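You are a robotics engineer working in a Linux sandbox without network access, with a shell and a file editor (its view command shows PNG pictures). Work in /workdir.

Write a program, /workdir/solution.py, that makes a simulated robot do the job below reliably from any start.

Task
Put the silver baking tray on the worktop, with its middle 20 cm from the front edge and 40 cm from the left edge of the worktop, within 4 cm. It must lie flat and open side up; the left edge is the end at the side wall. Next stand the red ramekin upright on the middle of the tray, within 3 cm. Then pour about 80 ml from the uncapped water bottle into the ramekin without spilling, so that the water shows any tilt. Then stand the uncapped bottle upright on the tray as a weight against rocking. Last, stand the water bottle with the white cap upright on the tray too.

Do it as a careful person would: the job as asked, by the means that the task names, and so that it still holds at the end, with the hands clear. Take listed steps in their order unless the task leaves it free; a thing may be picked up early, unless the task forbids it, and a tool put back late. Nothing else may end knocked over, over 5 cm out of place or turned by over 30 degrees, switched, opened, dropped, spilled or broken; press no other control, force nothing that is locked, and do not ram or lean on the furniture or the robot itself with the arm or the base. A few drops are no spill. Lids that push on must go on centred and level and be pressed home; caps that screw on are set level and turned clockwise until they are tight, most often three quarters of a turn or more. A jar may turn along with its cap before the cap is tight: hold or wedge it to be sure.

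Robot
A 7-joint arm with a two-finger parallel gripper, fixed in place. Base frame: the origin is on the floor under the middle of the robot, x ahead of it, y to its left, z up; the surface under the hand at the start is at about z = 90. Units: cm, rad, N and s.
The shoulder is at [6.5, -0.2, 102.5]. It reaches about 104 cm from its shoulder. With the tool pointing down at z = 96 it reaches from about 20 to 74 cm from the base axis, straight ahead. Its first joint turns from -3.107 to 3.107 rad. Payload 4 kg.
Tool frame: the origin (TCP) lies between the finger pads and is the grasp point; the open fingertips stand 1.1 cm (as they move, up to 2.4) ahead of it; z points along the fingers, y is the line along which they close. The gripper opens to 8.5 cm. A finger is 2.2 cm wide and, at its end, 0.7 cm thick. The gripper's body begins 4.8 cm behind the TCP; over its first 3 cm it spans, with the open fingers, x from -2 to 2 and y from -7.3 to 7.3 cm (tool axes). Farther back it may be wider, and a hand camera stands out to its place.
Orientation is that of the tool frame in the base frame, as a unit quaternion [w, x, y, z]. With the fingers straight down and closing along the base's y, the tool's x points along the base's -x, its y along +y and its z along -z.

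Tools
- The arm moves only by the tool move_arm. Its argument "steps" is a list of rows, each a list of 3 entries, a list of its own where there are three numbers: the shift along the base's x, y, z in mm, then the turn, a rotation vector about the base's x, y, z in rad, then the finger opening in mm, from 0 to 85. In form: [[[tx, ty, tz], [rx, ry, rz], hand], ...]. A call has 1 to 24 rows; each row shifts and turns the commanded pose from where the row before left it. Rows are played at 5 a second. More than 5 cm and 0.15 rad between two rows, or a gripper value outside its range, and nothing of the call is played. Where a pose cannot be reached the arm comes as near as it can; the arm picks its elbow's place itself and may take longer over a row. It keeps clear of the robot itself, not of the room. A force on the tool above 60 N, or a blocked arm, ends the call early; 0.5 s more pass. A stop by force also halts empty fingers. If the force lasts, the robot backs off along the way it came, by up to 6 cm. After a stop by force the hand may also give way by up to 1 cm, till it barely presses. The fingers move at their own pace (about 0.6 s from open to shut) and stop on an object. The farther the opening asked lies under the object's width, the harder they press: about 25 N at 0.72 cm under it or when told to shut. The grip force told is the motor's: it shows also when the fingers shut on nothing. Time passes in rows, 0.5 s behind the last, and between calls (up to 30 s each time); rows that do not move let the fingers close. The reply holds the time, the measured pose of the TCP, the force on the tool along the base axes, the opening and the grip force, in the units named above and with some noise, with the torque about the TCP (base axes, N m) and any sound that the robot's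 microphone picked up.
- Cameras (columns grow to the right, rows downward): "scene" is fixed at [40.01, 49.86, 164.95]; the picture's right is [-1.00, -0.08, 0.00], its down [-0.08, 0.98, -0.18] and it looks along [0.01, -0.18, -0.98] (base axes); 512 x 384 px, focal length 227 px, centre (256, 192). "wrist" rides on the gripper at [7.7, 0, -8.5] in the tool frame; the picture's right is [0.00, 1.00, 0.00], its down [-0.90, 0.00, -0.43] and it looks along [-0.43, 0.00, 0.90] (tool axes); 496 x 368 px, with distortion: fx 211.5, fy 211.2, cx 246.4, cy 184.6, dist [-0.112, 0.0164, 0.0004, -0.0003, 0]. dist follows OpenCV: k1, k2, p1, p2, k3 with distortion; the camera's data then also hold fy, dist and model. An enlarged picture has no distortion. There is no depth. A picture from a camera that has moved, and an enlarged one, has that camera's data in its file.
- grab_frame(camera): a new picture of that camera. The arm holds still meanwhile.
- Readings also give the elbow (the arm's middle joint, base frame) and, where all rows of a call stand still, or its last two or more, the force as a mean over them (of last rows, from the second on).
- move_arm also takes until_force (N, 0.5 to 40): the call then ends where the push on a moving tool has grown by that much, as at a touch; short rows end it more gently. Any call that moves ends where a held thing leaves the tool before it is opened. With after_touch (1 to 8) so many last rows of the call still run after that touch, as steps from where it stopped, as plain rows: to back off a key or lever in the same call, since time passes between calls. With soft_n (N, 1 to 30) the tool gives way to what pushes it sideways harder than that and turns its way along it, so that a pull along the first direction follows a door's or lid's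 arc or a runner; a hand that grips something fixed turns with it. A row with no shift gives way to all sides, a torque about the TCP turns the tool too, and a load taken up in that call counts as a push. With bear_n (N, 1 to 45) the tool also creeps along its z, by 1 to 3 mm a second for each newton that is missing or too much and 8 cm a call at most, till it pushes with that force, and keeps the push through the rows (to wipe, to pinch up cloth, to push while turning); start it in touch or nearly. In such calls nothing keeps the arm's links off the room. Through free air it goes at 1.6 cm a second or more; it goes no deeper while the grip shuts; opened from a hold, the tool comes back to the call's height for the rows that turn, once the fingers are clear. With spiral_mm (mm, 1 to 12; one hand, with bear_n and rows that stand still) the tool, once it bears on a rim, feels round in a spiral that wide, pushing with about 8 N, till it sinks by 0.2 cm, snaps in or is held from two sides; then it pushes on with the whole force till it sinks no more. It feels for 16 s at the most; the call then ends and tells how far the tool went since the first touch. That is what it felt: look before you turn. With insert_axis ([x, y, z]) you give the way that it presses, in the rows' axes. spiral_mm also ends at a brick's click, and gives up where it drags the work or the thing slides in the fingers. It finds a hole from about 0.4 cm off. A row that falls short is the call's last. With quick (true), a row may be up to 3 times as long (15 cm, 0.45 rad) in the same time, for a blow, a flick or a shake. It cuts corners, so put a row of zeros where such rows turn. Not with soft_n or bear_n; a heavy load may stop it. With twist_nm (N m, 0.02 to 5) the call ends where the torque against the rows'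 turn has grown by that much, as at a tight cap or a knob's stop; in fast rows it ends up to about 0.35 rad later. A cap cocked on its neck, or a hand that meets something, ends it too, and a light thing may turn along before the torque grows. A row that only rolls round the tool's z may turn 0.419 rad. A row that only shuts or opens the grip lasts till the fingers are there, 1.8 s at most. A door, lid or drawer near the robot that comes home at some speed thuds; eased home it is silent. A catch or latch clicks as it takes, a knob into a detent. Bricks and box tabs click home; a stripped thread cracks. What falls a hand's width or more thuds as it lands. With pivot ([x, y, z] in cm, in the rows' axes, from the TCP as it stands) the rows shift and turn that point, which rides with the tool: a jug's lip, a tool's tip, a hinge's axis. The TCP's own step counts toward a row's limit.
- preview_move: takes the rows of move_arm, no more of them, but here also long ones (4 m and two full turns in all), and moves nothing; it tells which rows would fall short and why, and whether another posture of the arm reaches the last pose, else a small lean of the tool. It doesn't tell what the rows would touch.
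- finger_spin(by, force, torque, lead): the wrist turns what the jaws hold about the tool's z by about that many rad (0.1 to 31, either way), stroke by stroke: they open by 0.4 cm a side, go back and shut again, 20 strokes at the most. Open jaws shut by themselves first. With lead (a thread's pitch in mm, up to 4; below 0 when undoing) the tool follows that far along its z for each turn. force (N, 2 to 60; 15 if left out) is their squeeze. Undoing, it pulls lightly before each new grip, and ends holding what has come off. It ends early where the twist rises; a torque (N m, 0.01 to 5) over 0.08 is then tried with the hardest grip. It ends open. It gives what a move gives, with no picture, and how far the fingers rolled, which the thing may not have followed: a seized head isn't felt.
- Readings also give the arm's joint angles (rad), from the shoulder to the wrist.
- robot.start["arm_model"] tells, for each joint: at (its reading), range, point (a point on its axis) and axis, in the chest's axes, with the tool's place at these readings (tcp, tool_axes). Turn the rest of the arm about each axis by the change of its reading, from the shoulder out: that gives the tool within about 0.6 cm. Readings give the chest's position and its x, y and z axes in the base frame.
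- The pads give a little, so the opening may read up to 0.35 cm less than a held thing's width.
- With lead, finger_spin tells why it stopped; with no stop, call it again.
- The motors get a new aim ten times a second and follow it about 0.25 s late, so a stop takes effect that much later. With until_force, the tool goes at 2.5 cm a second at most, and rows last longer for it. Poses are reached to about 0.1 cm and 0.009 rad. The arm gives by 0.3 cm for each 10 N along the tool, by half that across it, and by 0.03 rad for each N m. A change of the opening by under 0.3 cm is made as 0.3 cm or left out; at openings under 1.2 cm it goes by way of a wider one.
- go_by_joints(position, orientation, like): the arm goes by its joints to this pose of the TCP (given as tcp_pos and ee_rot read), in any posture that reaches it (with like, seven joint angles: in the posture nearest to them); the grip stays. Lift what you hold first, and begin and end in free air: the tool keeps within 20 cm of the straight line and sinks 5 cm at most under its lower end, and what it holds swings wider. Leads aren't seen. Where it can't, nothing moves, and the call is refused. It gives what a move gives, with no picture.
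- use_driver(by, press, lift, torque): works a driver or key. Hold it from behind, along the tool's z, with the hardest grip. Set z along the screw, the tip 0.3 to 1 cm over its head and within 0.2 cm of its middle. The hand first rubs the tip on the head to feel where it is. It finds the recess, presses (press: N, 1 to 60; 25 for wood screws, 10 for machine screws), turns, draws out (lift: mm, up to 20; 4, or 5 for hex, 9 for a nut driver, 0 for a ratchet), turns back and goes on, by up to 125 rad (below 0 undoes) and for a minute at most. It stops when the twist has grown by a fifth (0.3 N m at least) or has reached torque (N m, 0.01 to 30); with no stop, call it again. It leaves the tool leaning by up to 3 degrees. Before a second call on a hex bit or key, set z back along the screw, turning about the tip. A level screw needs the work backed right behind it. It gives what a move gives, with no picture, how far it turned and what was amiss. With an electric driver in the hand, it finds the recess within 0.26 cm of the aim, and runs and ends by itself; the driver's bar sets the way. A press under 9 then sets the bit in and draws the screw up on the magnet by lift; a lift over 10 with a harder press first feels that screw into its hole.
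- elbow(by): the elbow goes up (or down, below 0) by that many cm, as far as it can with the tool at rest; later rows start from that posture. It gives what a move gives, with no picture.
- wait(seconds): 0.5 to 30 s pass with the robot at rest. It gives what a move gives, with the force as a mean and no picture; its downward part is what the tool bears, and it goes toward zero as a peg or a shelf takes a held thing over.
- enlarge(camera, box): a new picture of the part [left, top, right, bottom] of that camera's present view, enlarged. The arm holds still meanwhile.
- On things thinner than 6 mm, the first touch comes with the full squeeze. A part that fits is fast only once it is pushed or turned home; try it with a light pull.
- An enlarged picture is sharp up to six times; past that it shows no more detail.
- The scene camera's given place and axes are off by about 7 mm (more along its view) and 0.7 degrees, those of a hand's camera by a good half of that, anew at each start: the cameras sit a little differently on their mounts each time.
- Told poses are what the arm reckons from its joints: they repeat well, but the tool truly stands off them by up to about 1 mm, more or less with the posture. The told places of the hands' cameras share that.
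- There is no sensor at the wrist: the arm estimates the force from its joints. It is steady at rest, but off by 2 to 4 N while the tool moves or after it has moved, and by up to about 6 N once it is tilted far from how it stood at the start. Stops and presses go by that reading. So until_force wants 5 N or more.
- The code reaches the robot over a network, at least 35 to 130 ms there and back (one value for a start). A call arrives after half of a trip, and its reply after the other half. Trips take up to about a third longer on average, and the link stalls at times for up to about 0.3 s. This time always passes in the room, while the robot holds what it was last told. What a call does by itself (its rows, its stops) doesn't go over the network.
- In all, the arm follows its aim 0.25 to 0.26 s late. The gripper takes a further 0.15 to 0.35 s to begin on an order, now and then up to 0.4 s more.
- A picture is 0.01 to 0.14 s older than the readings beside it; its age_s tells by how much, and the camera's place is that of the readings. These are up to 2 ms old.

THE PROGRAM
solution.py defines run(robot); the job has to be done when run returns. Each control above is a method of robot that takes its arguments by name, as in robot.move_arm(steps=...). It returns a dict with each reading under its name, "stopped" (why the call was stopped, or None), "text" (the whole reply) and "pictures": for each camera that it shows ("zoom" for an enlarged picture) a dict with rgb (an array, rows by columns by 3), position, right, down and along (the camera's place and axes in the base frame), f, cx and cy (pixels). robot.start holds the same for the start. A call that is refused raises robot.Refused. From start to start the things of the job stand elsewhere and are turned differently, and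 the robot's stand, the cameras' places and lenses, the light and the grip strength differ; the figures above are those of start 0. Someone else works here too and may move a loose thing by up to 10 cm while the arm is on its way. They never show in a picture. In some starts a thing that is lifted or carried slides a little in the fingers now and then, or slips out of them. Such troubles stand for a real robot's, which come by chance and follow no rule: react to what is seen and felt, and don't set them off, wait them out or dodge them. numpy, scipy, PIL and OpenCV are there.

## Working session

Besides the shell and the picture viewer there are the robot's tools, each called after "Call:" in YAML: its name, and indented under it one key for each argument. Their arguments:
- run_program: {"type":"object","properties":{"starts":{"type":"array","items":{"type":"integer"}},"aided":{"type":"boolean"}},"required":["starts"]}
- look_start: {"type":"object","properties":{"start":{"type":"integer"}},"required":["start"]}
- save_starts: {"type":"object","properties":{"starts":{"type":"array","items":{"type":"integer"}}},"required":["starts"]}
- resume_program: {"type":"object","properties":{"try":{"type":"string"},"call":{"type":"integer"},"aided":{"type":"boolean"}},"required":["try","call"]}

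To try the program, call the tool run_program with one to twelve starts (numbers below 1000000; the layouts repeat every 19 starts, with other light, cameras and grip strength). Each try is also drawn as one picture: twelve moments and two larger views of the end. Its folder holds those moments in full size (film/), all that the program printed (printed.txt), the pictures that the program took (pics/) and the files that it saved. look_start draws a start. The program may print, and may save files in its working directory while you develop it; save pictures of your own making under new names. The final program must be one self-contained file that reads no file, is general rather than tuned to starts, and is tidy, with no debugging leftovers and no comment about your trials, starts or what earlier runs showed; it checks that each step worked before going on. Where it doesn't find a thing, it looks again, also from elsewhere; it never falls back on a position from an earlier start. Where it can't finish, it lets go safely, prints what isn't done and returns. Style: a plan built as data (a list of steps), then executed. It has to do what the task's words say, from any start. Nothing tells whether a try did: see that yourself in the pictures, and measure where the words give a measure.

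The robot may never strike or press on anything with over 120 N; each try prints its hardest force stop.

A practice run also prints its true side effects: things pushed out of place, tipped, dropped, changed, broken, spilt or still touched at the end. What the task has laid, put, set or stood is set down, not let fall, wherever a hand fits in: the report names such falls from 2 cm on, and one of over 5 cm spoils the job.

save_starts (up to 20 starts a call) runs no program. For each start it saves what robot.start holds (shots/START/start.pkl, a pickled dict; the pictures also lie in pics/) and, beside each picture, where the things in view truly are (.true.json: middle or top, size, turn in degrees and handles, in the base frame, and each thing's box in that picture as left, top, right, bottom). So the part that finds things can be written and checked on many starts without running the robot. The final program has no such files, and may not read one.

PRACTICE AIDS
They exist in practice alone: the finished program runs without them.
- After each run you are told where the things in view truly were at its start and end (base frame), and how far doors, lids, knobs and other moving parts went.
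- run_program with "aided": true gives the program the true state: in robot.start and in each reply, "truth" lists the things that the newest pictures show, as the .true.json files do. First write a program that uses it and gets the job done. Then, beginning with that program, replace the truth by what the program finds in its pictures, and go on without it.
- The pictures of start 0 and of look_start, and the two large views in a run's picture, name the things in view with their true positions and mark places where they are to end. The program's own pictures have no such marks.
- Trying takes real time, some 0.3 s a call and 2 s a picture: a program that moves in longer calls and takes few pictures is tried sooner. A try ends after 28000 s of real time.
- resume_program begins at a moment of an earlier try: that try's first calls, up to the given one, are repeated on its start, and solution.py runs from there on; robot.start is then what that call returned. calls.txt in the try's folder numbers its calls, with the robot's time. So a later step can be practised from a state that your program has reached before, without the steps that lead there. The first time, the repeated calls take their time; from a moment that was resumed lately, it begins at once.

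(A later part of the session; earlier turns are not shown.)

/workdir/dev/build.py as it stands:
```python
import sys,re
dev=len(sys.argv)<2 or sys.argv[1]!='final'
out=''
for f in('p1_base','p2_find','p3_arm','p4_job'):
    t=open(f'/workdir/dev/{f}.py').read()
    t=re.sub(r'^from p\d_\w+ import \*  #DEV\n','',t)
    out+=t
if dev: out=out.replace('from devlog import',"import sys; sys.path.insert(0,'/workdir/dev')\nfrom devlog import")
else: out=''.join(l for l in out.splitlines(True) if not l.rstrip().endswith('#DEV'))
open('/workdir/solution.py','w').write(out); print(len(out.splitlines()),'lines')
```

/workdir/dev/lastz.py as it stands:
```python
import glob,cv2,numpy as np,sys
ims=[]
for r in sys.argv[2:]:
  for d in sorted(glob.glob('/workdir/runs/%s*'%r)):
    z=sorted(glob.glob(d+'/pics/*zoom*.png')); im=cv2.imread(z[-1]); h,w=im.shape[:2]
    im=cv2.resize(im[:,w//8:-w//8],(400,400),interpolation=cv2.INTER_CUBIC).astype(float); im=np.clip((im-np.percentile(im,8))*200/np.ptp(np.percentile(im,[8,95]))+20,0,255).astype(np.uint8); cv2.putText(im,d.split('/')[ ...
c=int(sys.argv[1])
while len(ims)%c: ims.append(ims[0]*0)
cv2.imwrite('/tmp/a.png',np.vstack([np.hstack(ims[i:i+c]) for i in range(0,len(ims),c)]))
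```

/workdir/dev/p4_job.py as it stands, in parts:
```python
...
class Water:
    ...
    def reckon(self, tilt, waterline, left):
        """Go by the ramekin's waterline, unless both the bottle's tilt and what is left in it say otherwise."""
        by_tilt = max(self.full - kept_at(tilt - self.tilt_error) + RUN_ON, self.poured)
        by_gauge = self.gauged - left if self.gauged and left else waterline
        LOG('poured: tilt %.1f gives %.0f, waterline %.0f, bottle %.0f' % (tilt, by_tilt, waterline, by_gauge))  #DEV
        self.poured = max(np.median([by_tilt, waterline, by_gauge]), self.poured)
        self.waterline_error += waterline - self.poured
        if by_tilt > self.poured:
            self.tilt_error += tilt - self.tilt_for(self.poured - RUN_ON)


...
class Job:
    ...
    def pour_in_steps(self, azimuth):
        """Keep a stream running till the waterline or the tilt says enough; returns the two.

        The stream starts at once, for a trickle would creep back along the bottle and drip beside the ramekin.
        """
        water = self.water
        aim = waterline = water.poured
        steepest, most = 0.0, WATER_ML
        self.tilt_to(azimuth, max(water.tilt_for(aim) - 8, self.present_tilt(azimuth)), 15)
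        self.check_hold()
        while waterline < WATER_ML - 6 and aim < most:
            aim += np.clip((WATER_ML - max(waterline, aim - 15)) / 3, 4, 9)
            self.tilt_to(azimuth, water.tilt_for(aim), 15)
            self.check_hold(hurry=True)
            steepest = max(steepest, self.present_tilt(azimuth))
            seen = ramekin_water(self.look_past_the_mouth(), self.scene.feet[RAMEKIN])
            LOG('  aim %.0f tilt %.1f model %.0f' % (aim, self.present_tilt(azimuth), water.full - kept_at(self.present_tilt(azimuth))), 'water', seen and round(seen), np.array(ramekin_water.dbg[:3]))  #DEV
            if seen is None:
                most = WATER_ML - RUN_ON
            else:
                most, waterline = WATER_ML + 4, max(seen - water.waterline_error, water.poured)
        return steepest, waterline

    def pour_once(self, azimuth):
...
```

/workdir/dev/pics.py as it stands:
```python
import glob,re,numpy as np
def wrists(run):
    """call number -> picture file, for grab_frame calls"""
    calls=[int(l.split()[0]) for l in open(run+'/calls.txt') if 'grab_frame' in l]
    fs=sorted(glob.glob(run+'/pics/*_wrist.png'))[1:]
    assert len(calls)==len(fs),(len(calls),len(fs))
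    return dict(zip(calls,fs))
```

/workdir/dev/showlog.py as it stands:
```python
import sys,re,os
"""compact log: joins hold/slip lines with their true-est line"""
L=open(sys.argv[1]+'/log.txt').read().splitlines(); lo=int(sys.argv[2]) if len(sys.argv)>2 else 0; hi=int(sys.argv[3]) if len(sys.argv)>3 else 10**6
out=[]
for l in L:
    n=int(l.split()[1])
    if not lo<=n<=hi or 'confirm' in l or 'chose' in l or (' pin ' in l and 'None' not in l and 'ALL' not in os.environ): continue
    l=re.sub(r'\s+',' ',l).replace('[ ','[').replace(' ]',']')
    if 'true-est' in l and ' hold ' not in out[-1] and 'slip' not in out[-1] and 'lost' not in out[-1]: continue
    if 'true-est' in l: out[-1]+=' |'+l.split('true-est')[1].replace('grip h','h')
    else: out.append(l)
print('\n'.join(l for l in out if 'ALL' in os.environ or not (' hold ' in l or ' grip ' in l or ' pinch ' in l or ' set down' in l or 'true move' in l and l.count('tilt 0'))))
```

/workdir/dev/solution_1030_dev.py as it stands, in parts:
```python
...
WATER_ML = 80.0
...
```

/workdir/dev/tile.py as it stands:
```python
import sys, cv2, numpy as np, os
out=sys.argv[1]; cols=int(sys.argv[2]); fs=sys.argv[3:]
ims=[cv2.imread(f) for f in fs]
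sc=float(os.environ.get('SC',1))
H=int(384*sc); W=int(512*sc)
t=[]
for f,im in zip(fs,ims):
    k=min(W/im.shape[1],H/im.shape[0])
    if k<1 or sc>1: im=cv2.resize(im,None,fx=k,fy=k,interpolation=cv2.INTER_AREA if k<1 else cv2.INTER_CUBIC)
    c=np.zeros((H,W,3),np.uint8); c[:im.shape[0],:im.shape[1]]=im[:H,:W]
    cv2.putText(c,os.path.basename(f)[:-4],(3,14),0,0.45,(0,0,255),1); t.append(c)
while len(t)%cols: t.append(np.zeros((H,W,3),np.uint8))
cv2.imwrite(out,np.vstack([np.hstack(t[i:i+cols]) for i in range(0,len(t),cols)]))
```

Call:
run_program:
  starts: [235,236,237,238,239,240,241,242,243,244,245,246]

```text
start 235: the program ran to its end; ended at 263 s after 180 calls; force stops 0; side effects: none; picture: runs/047_start235/film.png
truly, at the start (base frame, cm): baking tray middle [50.2, 50.2, 90.9], turned -45.0 degrees; worktop end top [31.8, 57.3, 90.0], turned -45.0 degrees; ramekin middle [41.1, 19.5, 92.3], turned 119.0 degrees; baking sheet top [50.2, 50.2, 90.4], turned -45.0 degrees; water bottle middle [50.2, 8.2, 99.6], turned -9.0 degrees; water bottle middle [67.1, 11.1, 99.6], turned -3.0 degrees; bottle cap middle [67.1, 11.1, 108.9], turned -3.0 degrees; bottle cap middle [65.8, -2.1, 90.7], turned -45.0 degrees
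truly, at the end (base frame, cm): baking tray middle [27.6, 53.1, 90.9], turned -45.0 degrees; worktop end top [31.8, 57.3, 90.0], turned -45.0 degrees; ramekin middle [27.4, 53.0, 92.7], turned 119.0 degrees; baking sheet top [27.6, 53.1, 90.4], turned -45.0 degrees; water bottle middle [40.0, 48.9, 100.0], turned 26.0 degrees; water bottle middle [31.7, 40.1, 100.0], turned 39.0 degrees; bottle cap middle [31.7, 40.1, 109.3], turned 39.0 degrees; dial middle [-0.7, 67.2, 94.8], turned to 0.0 degrees (shut 0.0, open 355.0); kitchen timer middle [-0.7, 67.2, 91.7], turned -30.0 degrees
truly, parts that move: dial turns from 0 (shut) to 355 (open) degrees: 0 at the start, 0 to 0 on the way, 0 at the end; top tool unit drawer slides from 0 (shut) to 475 (open) mm: 0 at the start, 0 to 0 on the way, 0 at the end; microwave timer dial turns from 0 (shut) to 300 (open) degrees: 0 at the start, 0 to 0 on the way, 0 at the end; microwave power dial turns from 0 (shut) to 180 (open) degrees: 180 at the start, 180 to 180 on the way, 180 at the end
poured: tilt 80.9 gives 89, waterline 72, bottle 73
The ramekin holds about 73 ml

start 236: the program ran to its end; ended at 268 s after 169 calls; force stops 0; side effects: none; picture: runs/047_start236/film.png
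truly, at the start (base frame, cm): baking tray middle [46.7, 39.6, 90.9], turned -45.0 degrees; worktop end top [28.3, 46.7, 90.0], turned -45.0 degrees; ramekin middle [34.2, 10.1, 92.3], turned -19.0 degrees; baking sheet top [46.7, 39.6, 90.4], turned -45.0 degrees; water bottle middle [48.2, 2.8, 99.6], turned 119.0 degrees; water bottle middle [67.4, 0.4, 99.6], turned 97.0 degrees; bottle cap middle [67.4, 0.4, 108.9], turned 97.0 degrees
truly, at the end (base frame, cm): baking tray middle [24.0, 42.5, 90.9], turned -45.0 degrees; ramekin middle [23.8, 42.1, 92.7], turned -18.0 degrees; baking sheet top [24.0, 42.5, 90.4], turned -45.0 degrees; water bottle middle [36.3, 38.2, 100.0], turned 161.0 degrees; water bottle middle [28.3, 29.5, 100.0], turned 151.0 degrees; bottle cap middle [28.3, 29.5, 109.3], turned 151.0 degrees; dial middle [-4.2, 56.6, 94.8], turned to 0.0 degrees (shut 0.0, open 355.0)
truly, parts that move: dial turns from 0 (shut) to 355 (open) degrees: 0 at the start, 0 to 0 on the way, 0 at the end; right tin cupboard door turns from 0 (shut) to 85 (open) degrees: 0 at the start, 0 to 0 on the way, 0 at the end; top tool unit drawer slides from 0 (shut) to 475 (open) mm: 0 at the start, 0 to 0 on the way, 0 at the end; microwave timer dial turns from 0 (shut) to 300 (open) degrees: 0 at the start, 0 to 0 on the way, 0 at the end; second tool unit drawer slides from 0 (shut) to 475 (open) mm: 0 at the start, 0 to 0 on the way, 0 at the end
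poured: tilt 80.5 gives 81, waterline 77, bottle 77
The ramekin holds about 77 ml

start 237: the program ran to its end; ended at 268 s after 174 calls; force stops 0; side effects: none; picture: runs/047_start237/film.png
truly, at the start (base frame, cm): baking tray middle [46.7, 46.7, 90.9], turned -45.0 degrees; worktop end top [28.3, 53.8, 90.0], turned -45.0 degrees; ramekin middle [34.3, 22.1, 92.3], turned -103.0 degrees; baking sheet top [46.7, 46.7, 90.4], turned -45.0 degrees; water bottle middle [48.9, 7.1, 99.6], turned -180.0 degrees; water bottle middle [67.6, 3.3, 99.6], turned 178.0 degrees; bottle cap middle [67.6, 3.3, 108.9], turned 178.0 degrees; bottle cap middle [62.2, -5.6, 90.7], turned -45.0 degrees
truly, at the end (base frame, cm): baking tray middle [24.0, 49.5, 90.9], turned -45.0 degrees; worktop end top [28.3, 53.8, 90.0], turned -45.0 degrees; ramekin middle [24.0, 49.2, 92.7], turned -105.0 degrees; baking sheet top [24.0, 49.5, 90.4], turned -45.0 degrees; water bottle middle [36.4, 45.1, 100.0], turned -139.0 degrees; water bottle middle [28.4, 36.2, 100.0], turned -127.0 degrees; bottle cap middle [28.4, 36.2, 109.3], turned -127.0 degrees; dial middle [-4.3, 63.6, 94.8], turned to 0.0 degrees (shut 0.0, open 355.0)
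truly, parts that move: dial turns from 0 (shut) to 355 (open) degrees: 0 at the start, 0 to 0 on the way, 0 at the end; top tool unit drawer slides from 0 (shut) to 475 (open) mm: 0 at the start, 0 to 0 on the way, 0 at the end; microwave timer dial turns from 0 (shut) to 300 (open) degrees: 0 at the start, 0 to 0 on the way, 0 at the end
poured: tilt 81.0 gives 89, waterline 81, bottle 82
The ramekin holds about 82 ml

start 238: the program ran to its end; ended at 271 s after 176 calls; force stops 0; side effects: none; picture: runs/047_start238/film.png
truly, at the start (base frame, cm): baking tray middle [54.4, 43.6, 90.9], turned -44.0 degrees; worktop end top [31.8, 50.2, 90.0], turned -45.0 degrees; ramekin middle [41.9, 17.4, 92.3], turned -131.0 degrees; baking sheet top [54.4, 43.6, 90.4], turned -44.0 degrees; water bottle middle [53.0, 10.0, 99.6], turned 41.0 degrees; water bottle middle [62.9, 4.2, 99.6], turned -154.0 degrees; dial middle [-0.7, 60.1, 94.8], turned to 0.0 degrees (shut 0.0, open 355.0)
truly, at the end (base frame, cm): baking tray middle [27.5, 46.2, 90.9], turned -45.0 degrees; worktop end top [31.8, 50.2, 90.0], turned -45.0 degrees; ramekin middle [27.8, 45.9, 92.7], turned -130.0 degrees; baking sheet top [27.5, 46.2, 90.4], turned -45.0 degrees; water bottle middle [39.9, 41.9, 100.0], turned 76.0 degrees; water bottle middle [31.9, 33.2, 100.0], turned -104.0 degrees; bottle cap middle [31.9, 33.2, 109.3], turned -104.0 degrees; dial middle [-0.7, 60.1, 94.8], turned to 0.0 degrees (shut 0.0, open 355.0)
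truly, parts that move: dial turns from 0 (shut) to 355 (open) degrees: 0 at the start, 0 to 0 on the way, 0 at the end; top tool unit drawer slides from 0 (shut) to 475 (open) mm: 0 at the start, 0 to 0 on the way, 0 at the end; microwave timer dial turns from 0 (shut) to 300 (open) degrees: 0 at the start, 0 to 0 on the way, 0 at the end
poured: tilt 81.2 gives 93, waterline 76, bottle 85
The ramekin holds about 85 ml

start 239: the program ran to its end; ended at 269 s after 170 calls; force stops 0; side effects: none; picture: runs/047_start239/film.png
truly, at the start (base frame, cm): baking tray middle [50.2, 43.2, 90.9], turned -45.0 degrees; worktop end top [31.8, 50.2, 90.0], turned -45.0 degrees; ramekin middle [38.0, 19.9, 92.3], turned 146.0 degrees; baking sheet top [50.2, 43.2, 90.4], turned -45.0 degrees; water bottle middle [46.0, 9.5, 99.6], turned 20.0 degrees; water bottle middle [59.9, 4.5, 99.6], turned 62.0 degrees; bottle cap middle [59.9, 4.5, 108.9], turned 62.0 degrees
truly, at the end (base frame, cm): baking tray middle [27.5, 46.1, 90.9], turned -45.0 degrees; worktop end top [31.8, 50.2, 90.0], turned -45.0 degrees; ramekin middle [27.4, 45.7, 92.7], turned 147.0 degrees; baking sheet top [27.5, 46.1, 90.4], turned -45.0 degrees; water bottle middle [39.7, 41.8, 100.0], turned 48.0 degrees; water bottle middle [31.7, 33.0, 100.0], turned 113.0 degrees; bottle cap middle [31.7, 33.0, 109.3], turned 113.0 degrees; dial middle [-0.7, 60.1, 94.8], turned to 0.0 degrees (shut 0.0, open 355.0)
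truly, parts that move: dial turns from 0 (shut) to 355 (open) degrees: 0 at the start, 0 to 0 on the way, 0 at the end; top tool unit drawer slides from 0 (shut) to 475 (open) mm: 0 at the start, 0 to 0 on the way, 0 at the end; microwave timer dial turns from 0 (shut) to 300 (open) degrees: 0 at the start, 0 to 0 on the way, 0 at the end; microwave power dial turns from 0 (shut) to 180 (open) degrees: 180 at the start, 180 to 180 on the way, 180 at the end
! slip 0.70 [-0.3   0.25  2.36]
! slip 0.69 [-0.46  0.63  5.61]
poured: tilt 80.1 gives 76, waterline 77, bottle 76
The ramekin holds about 76 ml

start 240: the program ran to its end; ended at 265 s after 172 calls; force stops 0; side effects: none; picture: runs/047_start240/film.png
truly, at the start (base frame, cm): baking tray middle [49.8, 48.9, 90.9], turned 136.0 degrees; worktop end top [28.3, 53.8, 90.0], turned -45.0 degrees; ramekin middle [40.4, 22.1, 92.3], turned -133.0 degrees; baking sheet top [49.8, 48.9, 90.4], turned 136.0 degrees; water bottle middle [46.9, 11.4, 99.6], turned -117.0 degrees; water bottle middle [58.8, 9.3, 99.6], turned -175.0 degrees; bottle cap middle [58.8, 9.3, 108.9], turned -175.0 degrees
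truly, at the end (base frame, cm): baking tray middle [24.1, 49.6, 90.9], turned 135.0 degrees; worktop end top [28.3, 53.8, 90.0], turned -45.0 degrees; ramekin middle [23.9, 49.3, 92.7], turned -134.0 degrees; baking sheet top [24.1, 49.6, 90.4], turned 135.0 degrees; water bottle middle [36.4, 45.5, 100.0], turned -82.0 degrees; water bottle middle [28.1, 36.7, 100.0], turned -124.0 degrees; bottle cap middle [28.1, 36.7, 109.3], turned -124.0 degrees; dial middle [-4.3, 63.6, 94.8], turned to 0.0 degrees (shut 0.0, open 355.0); kitchen timer middle [-4.3, 63.6, 91.7], turned -30.0 degrees
truly, parts that move: dial turns from 0 (shut) to 355 (open) degrees: 0 at the start, 0 to 0 on the way, 0 at the end; top tool unit drawer slides from 0 (shut) to 475 (open) mm: 0 at the start, 0 to 0 on the way, 0 at the end; microwave timer dial turns from 0 (shut) to 300 (open) degrees: 0 at the start, 0 to 0 on the way, 0 at the end
poured: tilt 81.2 gives 92, waterline 76, bottle 81
The ramekin holds about 81 ml

start 241: the program ran to its end; ended at 277 s after 170 calls; force stops 0; side effects: none; picture: runs/047_start241/film.png
truly, at the start (base frame, cm): baking tray middle [36.7, 51.4, 90.9], turned -46.0 degrees; worktop end top [24.7, 57.3, 90.0], turned -45.0 degrees; ramekin middle [33.2, 26.2, 92.3], turned -45.0 degrees; baking sheet top [36.7, 51.4, 90.4], turned -46.0 degrees; water bottle middle [46.5, 20.2, 99.6], turned 101.0 degrees; water bottle middle [60.9, 12.7, 99.6], turned -123.0 degrees; bottle cap middle [60.9, 12.7, 108.9], turned -123.0 degrees; bottle cap middle [58.7, -2.1, 90.7], turned -45.0 degrees
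truly, at the end (base frame, cm): baking tray middle [20.8, 52.8, 90.9], turned -45.0 degrees; worktop end top [24.7, 57.3, 90.0], turned -45.0 degrees; ramekin middle [20.7, 52.1, 92.7], turned -45.0 degrees; baking sheet top [20.8, 52.8, 90.4], turned -45.0 degrees; water bottle middle [33.2, 48.6, 100.0], turned 126.0 degrees; water bottle middle [25.2, 39.7, 100.0], turned -70.0 degrees; bottle cap middle [25.2, 39.7, 109.3], turned -70.0 degrees; dial middle [-7.8, 67.2, 94.8], turned to 0.0 degrees (shut 0.0, open 355.0)
truly, parts that move: dial turns from 0 (shut) to 355 (open) degrees: 0 at the start, 0 to 0 on the way, 0 at the end; microwave timer dial turns from 0 (shut) to 300 (open) degrees: 0 at the start, 0 to 0 on the way, 0 at the end; top tool unit drawer slides from 0 (shut) to 475 (open) mm: 0 at the start, 0 to 0 on the way, 0 at the end
poured: tilt 80.2 gives 76, waterline 11, bottle 77
The ramekin holds about 76 ml

start 242: the program ran to its end; ended at 303 s after 193 calls; force stops 0; side effects: none; picture: runs/047_start242/film.png
truly, at the start (base frame, cm): baking tray middle [50.2, 50.2, 90.9], turned -45.0 degrees; worktop end top [31.8, 57.3, 90.0], turned -45.0 degrees; ramekin middle [38.9, 23.8, 92.3], turned 14.0 degrees; baking sheet top [50.2, 50.2, 90.4], turned -45.0 degrees; water bottle middle [46.8, 16.0, 99.6], turned 126.0 degrees; water bottle middle [61.8, 21.1, 99.6], turned -45.0 degrees; bottle cap middle [61.8, 21.1, 108.9], turned -45.0 degrees
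truly, at the end (base frame, cm): baking tray middle [27.4, 53.2, 90.9], turned -45.0 degrees; worktop end top [31.8, 57.3, 90.0], turned -45.0 degrees; ramekin middle [27.4, 52.8, 92.7], turned 17.0 degrees; baking sheet top [27.4, 53.2, 90.4], turned -45.0 degrees; water bottle middle [39.6, 49.2, 100.0], turned 152.0 degrees; water bottle middle [31.6, 40.2, 100.0], turned -12.0 degrees; bottle cap middle [31.6, 40.2, 109.3], turned -12.0 degrees; dial middle [-0.7, 67.2, 94.8], turned to 0.0 degrees (shut 0.0, open 355.0); kitchen timer middle [-0.7, 67.2, 91.7], turned -30.0 degrees
truly, parts that move: dial turns from 0 (shut) to 355 (open) degrees: 0 at the start, 0 to 0 on the way, 0 at the end; top tool unit drawer slides from 0 (shut) to 475 (open) mm: 0 at the start, 0 to 0 on the way, 0 at the end; microwave timer dial turns from 0 (shut) to 300 (open) degrees: 0 at the start, 0 to 0 on the way, 0 at the end
Could not yet stand the ramekin on the middle of the tray: the ramekin is no longer where it was
poured: tilt 80.9 gives 88, waterline 81, bottle 84
The ramekin holds about 84 ml

start 243: the program ran to its end; ended at 279 s after 174 calls; force stops 0; side effects: none; picture: runs/047_start243/film.png
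truly, at the start (base frame, cm): baking tray middle [44.5, 50.1, 90.9], turned -45.0 degrees; worktop end top [28.3, 53.7, 90.0], turned -45.0 degrees; ramekin middle [34.2, 20.9, 92.3], turned 173.0 degrees; baking sheet top [44.5, 50.1, 90.4], turned -45.0 degrees; water bottle middle [47.4, 7.7, 99.6], turned 60.0 degrees; water bottle middle [62.6, 8.6, 99.6], turned 97.0 degrees; bottle cap middle [62.6, 8.6, 108.9], turned 97.0 degrees
truly, at the end (base frame, cm): baking tray middle [24.0, 49.4, 90.9], turned -45.0 degrees; worktop end top [28.3, 53.7, 90.0], turned -45.0 degrees; ramekin middle [23.8, 49.2, 92.7], turned 175.0 degrees; baking sheet top [24.0, 49.4, 90.4], turned -45.0 degrees; water bottle middle [36.3, 45.3, 100.0], turned 95.0 degrees; water bottle middle [28.2, 36.5, 100.0], turned 148.0 degrees; bottle cap middle [28.2, 36.5, 109.3], turned 148.0 degrees; dial middle [-4.2, 63.6, 94.8], turned to 0.0 degrees (shut 0.0, open 355.0)
truly, parts that move: dial turns from 0 (shut) to 355 (open) degrees: 0 at the start, 0 to 0 on the way, 0 at the end; spray bottle trigger turns from 0 (shut) to 20 (open) degrees: -0 at the start, -0 to -0 on the way, -0 at the end; top tool unit drawer slides from 0 (shut) to 475 (open) mm: 0 at the start, 0 to 0 on the way, 0 at the end; microwave timer dial turns from 0 (shut) to 300 (open) degrees: 0 at the start, 0 to 0 on the way, 0 at the end
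! swings wider [ 21.02  46.31 116.99] [ 26.19  23.5  127.  ]
poured: tilt 80.6 gives 83, waterline 77, bottle 72
The ramekin holds about 77 ml

start 244: the program ran to its end; ended at 309 s after 188 calls; force stops 0; side effects: none; picture: runs/047_start244/film.png
truly, at the start (base frame, cm): baking tray middle [43.1, 43.1, 90.9], turned -45.0 degrees; worktop end top [24.7, 50.2, 90.0], turned -45.0 degrees; ramekin middle [28.7, 14.7, 92.3], turned -132.0 degrees; baking sheet top [43.1, 43.1, 90.4], turned -45.0 degrees; water bottle middle [46.9, 4.7, 99.6], turned 145.0 degrees; water bottle middle [55.6, -0.9, 99.6], turned -146.0 degrees; bottle cap middle [55.6, -0.9, 108.9], turned -146.0 degrees
truly, at the end (base frame, cm): baking tray middle [20.4, 46.1, 90.9], turned -45.0 degrees; worktop end top [24.7, 50.2, 90.0], turned -45.0 degrees; ramekin middle [20.8, 45.7, 92.7], turned -128.0 degrees; baking sheet top [20.4, 46.1, 90.4], turned -45.0 degrees; water bottle middle [32.8, 41.8, 100.0], turned -177.0 degrees; water bottle middle [24.5, 33.1, 100.0], turned -85.0 degrees; bottle cap middle [24.5, 33.1, 109.3], turned -85.0 degrees; dial middle [-7.8, 60.1, 94.8], turned to 0.0 degrees (shut 0.0, open 355.0)
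truly, parts that move: dial turns from 0 (shut) to 355 (open) degrees: 0 at the start, 0 to 0 on the way, 0 at the end; spray bottle trigger turns from 0 (shut) to 20 (open) degrees: -0 at the start, -0 to -0 on the way, -0 at the end; top tool unit drawer slides from 0 (shut) to 475 (open) mm: 0 at the start, 0 to 0 on the way, 0 at the end; microwave timer dial turns from 0 (shut) to 300 (open) degrees: 0 at the start, 0 to 0 on the way, 0 at the end; microwave power dial turns from 0 (shut) to 180 (open) degrees: 180 at the start, 180 to 180 on the way, 180 at the end; second tool unit drawer slides from 0 (shut) to 475 (open) mm: 0 at the start, 0 to 0 on the way, 0 at the end
Could not yet stand the ramekin on the middle of the tray: the ramekin is no longer where it was
! slip 0.73 [-0.41  0.45  3.78]
poured: tilt 80.4 gives 80, waterline 77, bottle 81
The ramekin holds about 80 ml
! slip 0.60 [-0.78  0.82  7.09]

start 245: the program ran to its end; ended at 278 s after 165 calls; force stops 0; side effects: none; picture: runs/047_start245/film.png
truly, at the start (base frame, cm): baking tray middle [50.2, 43.2, 90.9], turned -45.0 degrees; worktop end top [31.8, 50.2, 90.0], turned -45.0 degrees; ramekin middle [42.0, 18.3, 92.3], turned -150.0 degrees; baking sheet top [50.2, 43.2, 90.4], turned -45.0 degrees; water bottle middle [46.0, 4.8, 99.6], turned -112.0 degrees; water bottle middle [59.1, 14.2, 99.6], turned 10.0 degrees; bottle cap middle [59.1, 14.2, 108.9], turned 10.0 degrees; bottle cap middle [65.8, -9.2, 90.7], turned -45.0 degrees
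truly, at the end (base frame, cm): baking tray middle [27.7, 45.9, 90.9], turned -45.0 degrees; worktop end top [31.8, 50.2, 90.0], turned -45.0 degrees; ramekin middle [27.6, 45.8, 92.7], turned -151.0 degrees; baking sheet top [27.7, 45.9, 90.4], turned -45.0 degrees; water bottle middle [39.9, 41.7, 100.0], turned -79.0 degrees; water bottle middle [31.8, 32.9, 100.0], turned 51.0 degrees; bottle cap middle [31.8, 32.9, 109.3], turned 51.0 degrees; dial middle [-0.7, 60.1, 94.8], turned to 0.0 degrees (shut 0.0, open 355.0)
truly, parts that move: dial turns from 0 (shut) to 355 (open) degrees: 0 at the start, 0 to 0 on the way, 0 at the end; top tool unit drawer slides from 0 (shut) to 475 (open) mm: 0 at the start, 0 to 0 on the way, 0 at the end; microwave timer dial turns from 0 (shut) to 300 (open) degrees: 0 at the start, 0 to 0 on the way, 0 at the end
poured: tilt 80.2 gives 77, waterline 77, bottle 77
The ramekin holds about 77 ml

start 246: the program ran to its end; ended at 275 s after 166 calls; force stops 0; side effects: none; picture: runs/047_start246/film.png
truly, at the start (base frame, cm): baking tray middle [46.7, 46.7, 90.9], turned -45.0 degrees; worktop end top [28.3, 53.8, 90.0], turned -45.0 degrees; ramekin middle [34.2, 19.8, 92.3], turned 101.0 degrees; baking sheet top [46.7, 46.7, 90.4], turned -45.0 degrees; water bottle middle [48.6, 17.3, 99.6], turned -23.0 degrees; water bottle middle [64.1, 5.0, 99.6], turned -134.0 degrees; bottle cap middle [64.1, 5.0, 108.9], turned -134.0 degrees
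truly, at the end (base frame, cm): baking tray middle [24.0, 49.5, 90.9], turned -45.0 degrees; worktop end top [28.3, 53.8, 90.0], turned -45.0 degrees; ramekin middle [24.0, 49.3, 92.7], turned 98.0 degrees; baking sheet top [24.0, 49.5, 90.4], turned -45.0 degrees; water bottle middle [36.2, 45.2, 100.0], turned 9.0 degrees; water bottle middle [28.1, 36.5, 100.0], turned -84.0 degrees; bottle cap middle [28.1, 36.5, 109.3], turned -84.0 degrees; dial middle [-4.3, 63.6, 94.8], turned to 0.0 degrees (shut 0.0, open 355.0); kitchen timer middle [-4.3, 63.6, 91.7], turned -30.0 degrees
truly, parts that move: dial turns from 0 (shut) to 355 (open) degrees: 0 at the start, 0 to 0 on the way, 0 at the end; microwave timer dial turns from 0 (shut) to 300 (open) degrees: 0 at the start, 0 to 0 on the way, 0 at the end; microwave power dial turns from 0 (shut) to 180 (open) degrees: 180 at the start, 180 to 180 on the way, 180 at the end; top tool unit drawer slides from 0 (shut) to 475 (open) mm: 0 at the start, 0 to 0 on the way, 0 at the end
! slip 0.77 [-0.38  0.24  1.68]
! slip 0.66 [-0.68  0.43  4.31]
! slip 0.60 [-0.84  0.8   7.73]
poured: tilt 80.2 gives 79, waterline 84, bottle 81
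The ramekin holds about 81 ml
```

```bash
cd /workdir; python3 dev/lastz.py 4 047 && for s in 241 243 238 235; do echo == $s; python3 dev/showlog.py runs/047_start$s | grep -E "aim|level|slip|poured"; done
```

```text
== 241
 155 82 level 14.58 399 ml 242/9
 162 89 aim 9 tilt 74.7 model 9 water None [0.8 1.1 0.04]
 164 92 aim 18 tilt 75.7 model 17 water 11 [0.8 1.04 0.12]
 165 95 aim 27 tilt 77.1 model 29 water None [0.79 1.36 0.09]
 166 98 aim 36 tilt 77.6 model 34 water None [0.79 1.68 0.09]
 167 101 aim 45 tilt 78.7 model 46 water None [0.36 1.82 0.04]
 168 104 aim 54 tilt 79.2 model 53 water None [0.35 2.34 0.06]
 169 107 aim 63 tilt 80.0 model 65 water None [0.32 2.7 0.05]
 170 110 aim 72 tilt 80.2 model 68 water None [0.33 2.8 0.05]
 180 115 level 11.78 323 ml 238/90
 180 115 poured: tilt 80.2 gives 76, waterline 11, bottle 77
== 243
 154 82 level 14.60 400 ml 331/17
 162 89 aim 9 tilt 75.1 model 13 water None [0.8 0.96 0.02]
 163 92 aim 18 tilt 75.7 model 17 water None [0.8 0.82 0.05]
 164 95 aim 27 tilt 76.7 model 26 water None [0.8 1.36 0.05]
 165 98 aim 36 tilt 77.5 model 34 water None [0.8 1.58 0.07]
 166 101 aim 45 tilt 78.6 model 46 water None [0.8 1.68 0.08]
 168 104 aim 54 tilt 79.0 model 51 water 48 [0.8 1.84 0.15]
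 169 107 aim 63 tilt 80.0 model 66 water 62 [0.8 2.14 0.15]
 170 110 aim 69 tilt 80.0 model 66 water 71 [0.8 2.34 0.16]
 171 113 aim 73 tilt 80.6 model 75 water 77 [0.8 2.48 0.15]
 181 118 level 11.96 328 ml 182/60
 181 118 poured: tilt 80.6 gives 83, waterline 77, bottle 72
== 238
 150 80 level 14.62 400 ml 388/14
 157 87 aim 9 tilt 74.7 model 10 water None [0.8 0.76 0.04]
 158 90 aim 18 tilt 76.0 model 20 water None [0.8 0.98 0.1]
 159 93 aim 27 tilt 76.5 model 24 water 23 [0.8 1.3 0.12]
 160 96 aim 36 tilt 77.5 model 34 water 29 [0.8 1.42 0.11]
 161 99 aim 45 tilt 78.6 model 47 water 33 [0.8 1.52 0.11]
 162 102 aim 54 tilt 79.2 model 54 water 47 [0.79 1.82 0.19]
 163 105 aim 63 tilt 80.0 model 67 water 51 [0.79 1.9 0.14]
 164 108 aim 72 tilt 80.1 model 67 water 64 [0.8 2.18 0.18]
 165 111 aim 77 tilt 80.7 model 76 water 67 [0.8 2.26 0.19]
 166 114 aim 82 tilt 81.2 model 85 water 76 [0.79 2.44 0.2]
 175 119 level 11.50 315 ml 171/47
 175 119 poured: tilt 81.2 gives 93, waterline 76, bottle 85
== 235
 147 84 level 14.62 400 ml 364/6
 153 91 aim 9 tilt 75.7 model 18 water None [0.8 0.86 0.05]
 154 94 aim 18 tilt 75.8 model 18 water None [0.8 0.96 0.1]
 155 97 aim 27 tilt 76.8 model 27 water None [0.8 1.32 0.07]
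 156 100 aim 36 tilt 77.9 model 38 water None [0.8 1.32 0.09]
 157 103 aim 45 tilt 78.2 model 41 water None [0.8 1.34 0.09]
 158 106 aim 54 tilt 79.2 model 55 water 38 [0.8 1.62 0.13]
 159 109 aim 63 tilt 79.8 model 63 water 50 [0.78 1.88 0.11]
 160 112 aim 72 tilt 80.5 model 74 water 59 [0.8 2.08 0.14]
 161 115 aim 79 tilt 80.9 model 81 water 61 [0.8 2.12 0.14]
 162 118 aim 84 tilt 80.8 model 79 water 72 [0.79 2.36 0.18]
 171 123 level 11.94 327 ml 274/64
 171 123 poured: tilt 80.9 gives 89, waterline 72, bottle 73
```

View /tmp/a.png

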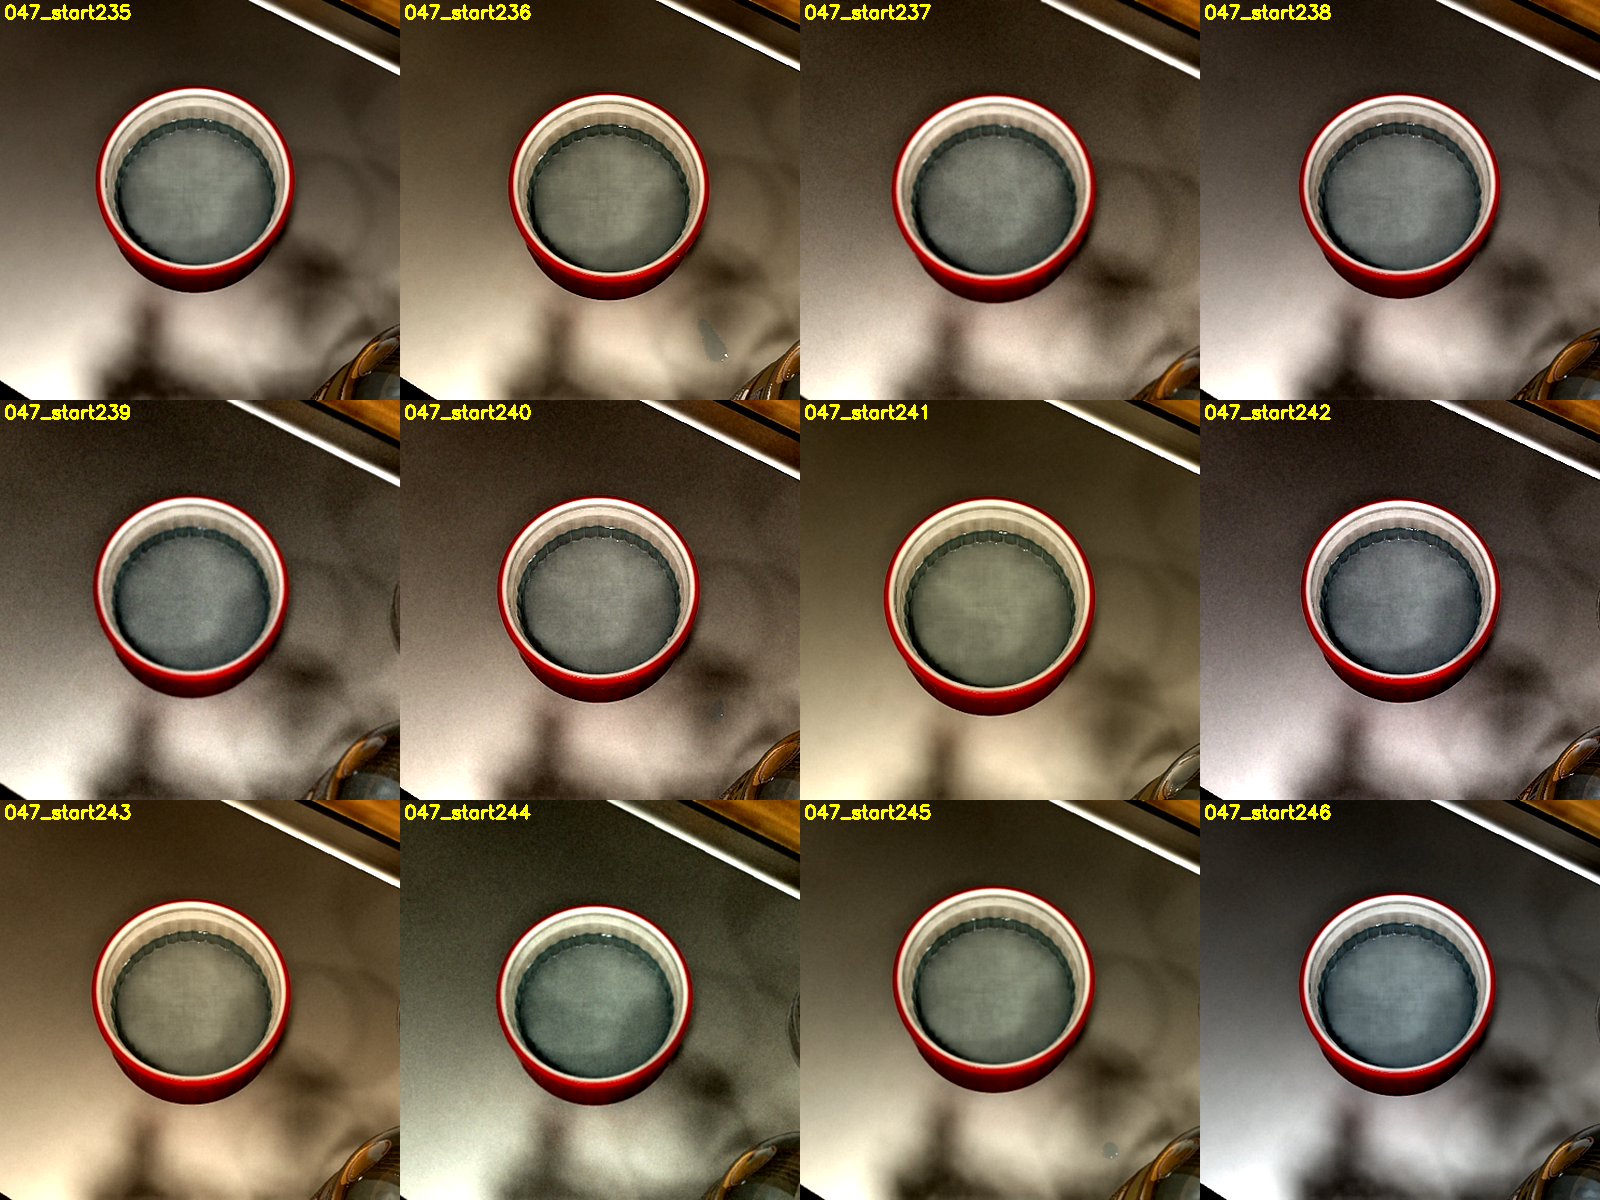

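```bash
cd /workdir && for s in 236 240 245; do echo == $s; python3 dev/showlog.py runs/047_start$s | grep -E "aim|slip|poured" | cut -c1-70; done; cat dev/show.py; ls runs/047_start241/pics/*zoom*.png | xargs -n1 basename | tr '\n' ' '; ls runs/047_start236/pics/*zoom*.png | xargs -n1 basename | tr '\n' ' '
```

```text
== 236
 154 85 aim 9 tilt 75.1 model 12 water None [0.8 0.86 0.02]
 155 88 aim 18 tilt 76.0 model 19 water None [0.8 1.22 0.08]
 156 91 aim 27 tilt 76.5 model 24 water None [0.8 1.4 0.09]
 157 94 aim 36 tilt 78.0 model 39 water None [0.8 1.62 0.09]
 158 97 aim 45 tilt 78.2 model 41 water 41 [0.8 1.68 0.12]
 159 100 aim 54 tilt 79.3 model 56 water 55 [0.8 2. 0.17]
 160 103 aim 62 tilt 79.7 model 61 water 65 [0.79 2.22 0.16]
 161 106 aim 67 tilt 79.9 model 65 water 73 [0.79 2.38 0.18]
 162 109 aim 71 tilt 80.5 model 73 water 77 [0.79 2.48 0.17]
 171 114 poured: tilt 80.5 gives 81, waterline 77, bottle 77
== 240
 154 85 aim 9 tilt 74.8 model 10 water None [0.79 0.84 0.06]
 155 88 aim 18 tilt 75.8 model 18 water None [0.79 0.96 0.09]
 156 91 aim 27 tilt 76.9 model 28 water None [0.79 1.08 0.09]
 157 94 aim 36 tilt 78.0 model 39 water None [0.8 1.36 0.09]
 158 97 aim 45 tilt 78.5 model 45 water 33 [0.8 1.52 0.11]
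 159 100 aim 54 tilt 79.1 model 53 water 46 [0.79 1.8 0.17]
 160 103 aim 63 tilt 79.7 model 61 water 56 [0.79 2.02 0.18]
 161 106 aim 71 tilt 80.5 model 73 water 65 [0.79 2.2 0.18]
 162 109 aim 76 tilt 80.5 model 73 water 72 [0.79 2.36 0.2]
 163 112 aim 80 tilt 81.2 model 84 water 76 [0.79 2.44 0.2]
 172 117 poured: tilt 81.2 gives 92, waterline 76, bottle 81
== 245
 162 85 aim 9 tilt 74.7 model 10 water None [0.8 0.96 0.03]
 164 88 aim 18 tilt 75.6 model 16 water 6 [0.8 0.92 0.1]
 165 91 aim 27 tilt 76.6 model 25 water 22 [0.8 1.28 0.11]
 166 94 aim 36 tilt 78.4 model 44 water 34 [0.8 1.54 0.12]
 168 97 aim 45 tilt 78.2 model 42 water 45 [0.8 1.78 0.17]
 169 100 aim 54 tilt 79.4 model 57 water 56 [0.8 2.02 0.16]
 170 103 aim 62 tilt 79.7 model 61 water 63 [0.8 2.16 0.17]
 171 106 aim 68 tilt 80.2 model 69 water 72 [0.8 2.36 0.18]
 172 109 aim 72 tilt 79.9 model 64 water 77 [0.8 2.48 0.18]
 182 114 poured: tilt 80.2 gives 77, waterline 77, bottle 77
import sys,subprocess,os
sys.path.insert(0,'/workdir/dev')
from pics import wrists
# show.py cols scale run:call,call,... run:call...
fs=[]
for a in sys.argv[3:]:
    r,c=a.split(':'); W=wrists('/workdir/runs/'+r); fs+=[W[int(x)] for x in c.split(',')]
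subprocess.run(['python3','/workdir/dev/tile.py','/tmp/a.png',sys.argv[1],*fs],env=dict(os.environ,SC=sys.argv[2]))
111_zoom.png 114_zoom.png 117_zoom.png 120_zoom.png 124_zoom.png 127_zoom.png 130_zoom.png 133_zoom.png 201_zoom.png 105_zoom.png 109_zoom.png 112_zoom.png 115_zoom.png 118_zoom.png 121_zoom.png 124_zoom.png 127_zoom.png 130_zoom.png 199_zoom.png 
```

```bash
cd /workdir && cat dev/tile.py; P=runs/047_start241/pics; Q=runs/047_start236/pics; SC=0.8 python3 dev/tile.py /tmp/a.png 4 $P/111_zoom.png $P/120_zoom.png $P/124_zoom.png $P/133_zoom.png $Q/105_zoom.png $Q/109_zoom.png $Q/115_zoom.png $Q/130_zoom.png
```

```text
import sys, cv2, numpy as np, os
out=sys.argv[1]; cols=int(sys.argv[2]); fs=sys.argv[3:]
ims=[cv2.imread(f) for f in fs]
sc=float(os.environ.get('SC',1))
H=int(384*sc); W=int(512*sc)
t=[]
for f,im in zip(fs,ims):
    k=min(W/im.shape[1],H/im.shape[0])
    if k<1 or sc>1: im=cv2.resize(im,None,fx=k,fy=k,interpolation=cv2.INTER_AREA if k<1 else cv2.INTER_CUBIC)
    c=np.zeros((H,W,3),np.uint8); c[:im.shape[0],:im.shape[1]]=im[:H,:W]
    cv2.putText(c,os.path.basename(f)[:-4],(3,14),0,0.45,(0,0,255),1); t.append(c)
while len(t)%cols: t.append(np.zeros((H,W,3),np.uint8))
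cv2.imwrite(out,np.vstack([np.hstack(t[i:i+cols]) for i in range(0,len(t),cols)]))
```

View /tmp/a.png

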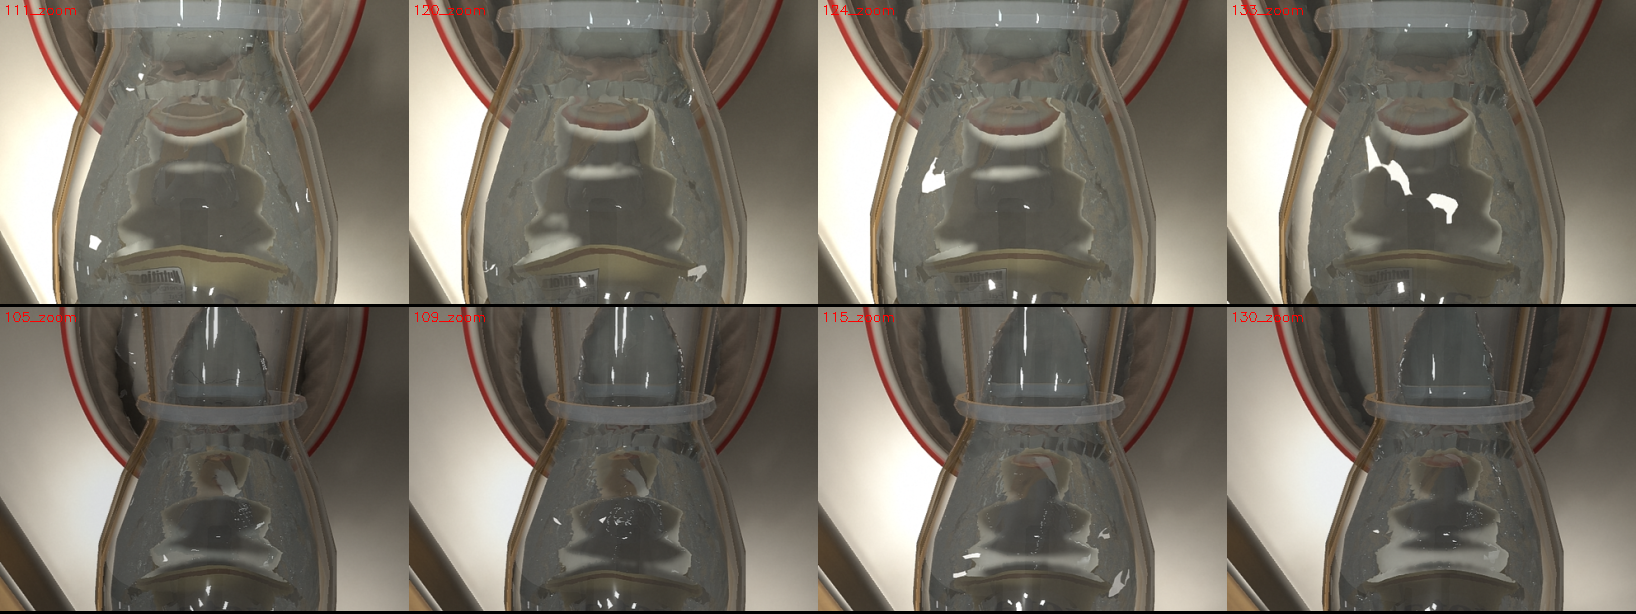

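```bash
cd /workdir && python3 - <<'EOF'
p='dev/p4_job.py'; t=open(p).read()
t=t.replace('''        LOG('poured: tilt %.1f gives %.0f, waterline %.0f, bottle %.0f' % (tilt, by_tilt, waterline, by_gauge))  #DEV
        self.poured = max(np.median([by_tilt, waterline, by_gauge]), self.poured)
        self.waterline_error += waterline - self.poured
''','''        LOG('poured: tilt %.1f gives %.0f, waterline %.0f, bottle %.0f' % (tilt, by_tilt, waterline or -1, by_gauge or -1))  #DEV
        self.poured = max(np.median([ml for ml in (by_tilt, waterline, by_gauge) if ml is not None]), self.poured)
        if waterline is not None:
            self.waterline_error += waterline - self.poured
''')
t=t.replace('''        """Keep a stream running till the waterline or the tilt says enough; returns the two.

''','''        """Keep a stream running till the waterline or the tilt says enough; returns the two.

        The waterline is None where it did not show at the end, though the bottle's level says that water ran.
''')
t=t.replace("        steepest, most = 0.0, WATER_ML\n","        steepest, most, seen = 0.0, WATER_ML, None\n")
t=t.replace("        return steepest, waterline\n","        return steepest, None if seen is None and water.gauged else waterline\n")
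open(p,'w').write(t)
EOF
python3 dev/build.py; ls runs | cut -c1-3 | uniq -c | tail -12 | tr '\n' ' '
cat > dev/lastw.py <<'EOF'
import glob,cv2,numpy as np,sys
# the patch of tray under the pouring bottle, from the final zooms
ims=[]
for r in sys.argv[2:]:
  for d in sorted(glob.glob('/workdir/runs/%s*'%r)):
    z=sorted(glob.glob(d+'/pics/*zoom*.png'))
    if not z: continue
    im=cv2.imread(z[-1]); h,w=im.shape[:2]
    im=cv2.resize(im[h//2:,w//2:-w//16],(170,170),interpolation=cv2.INTER_AREA).astype(float); im=np.clip((im-np.percentile(im,8))*200/np.ptp(np.percentile(im,[8,95]))+20,0,255).astype(np.uint8); cv2.putText(im,d.split('/')[-1].replace('start',''),(4,14),0,.45,(0,255,255),1); ims.append(im)
c=int(sys.argv[1])
while len(ims)%c: ims.append(ims[0]*0)
cv2.imwrite('/tmp/a.png',np.vstack([np.hstack(ims[i:i+c]) for i in range(0,len(ims),c)]))
EOF
python3 dev/lastw.py 9 044 045 046 047
```

```text
1564 lines
      1 036       1 037       1 038      12 039      10 040       6 041       8 042       4 043       1 044      12 045       8 046      12 047 
```

View /tmp/a.png

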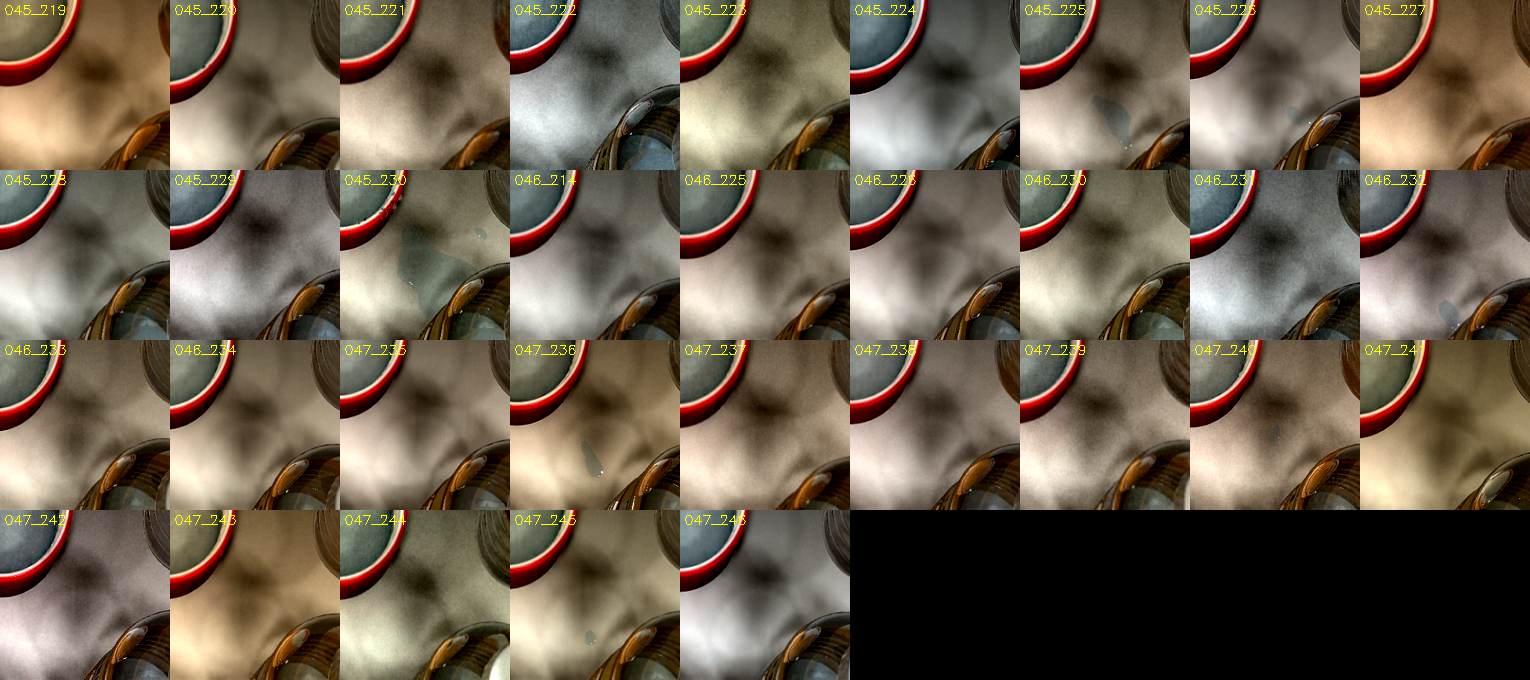

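```bash
cd /workdir && sed -i 's|aim += np.clip((WATER_ML - max(waterline, aim - 15)) / 3, 4, 9)|aim += np.clip((WATER_ML - max(waterline, aim - 15)) / 3, 6, 9)|' dev/p4_job.py && grep -n "aim += " dev/p4_job.py && python3 dev/build.py && cp solution.py dev/solution_1110_dev.py
```

```text
668:            aim += np.clip((WATER_ML - max(waterline, aim - 15)) / 3, 6, 9)
1564 lines
```

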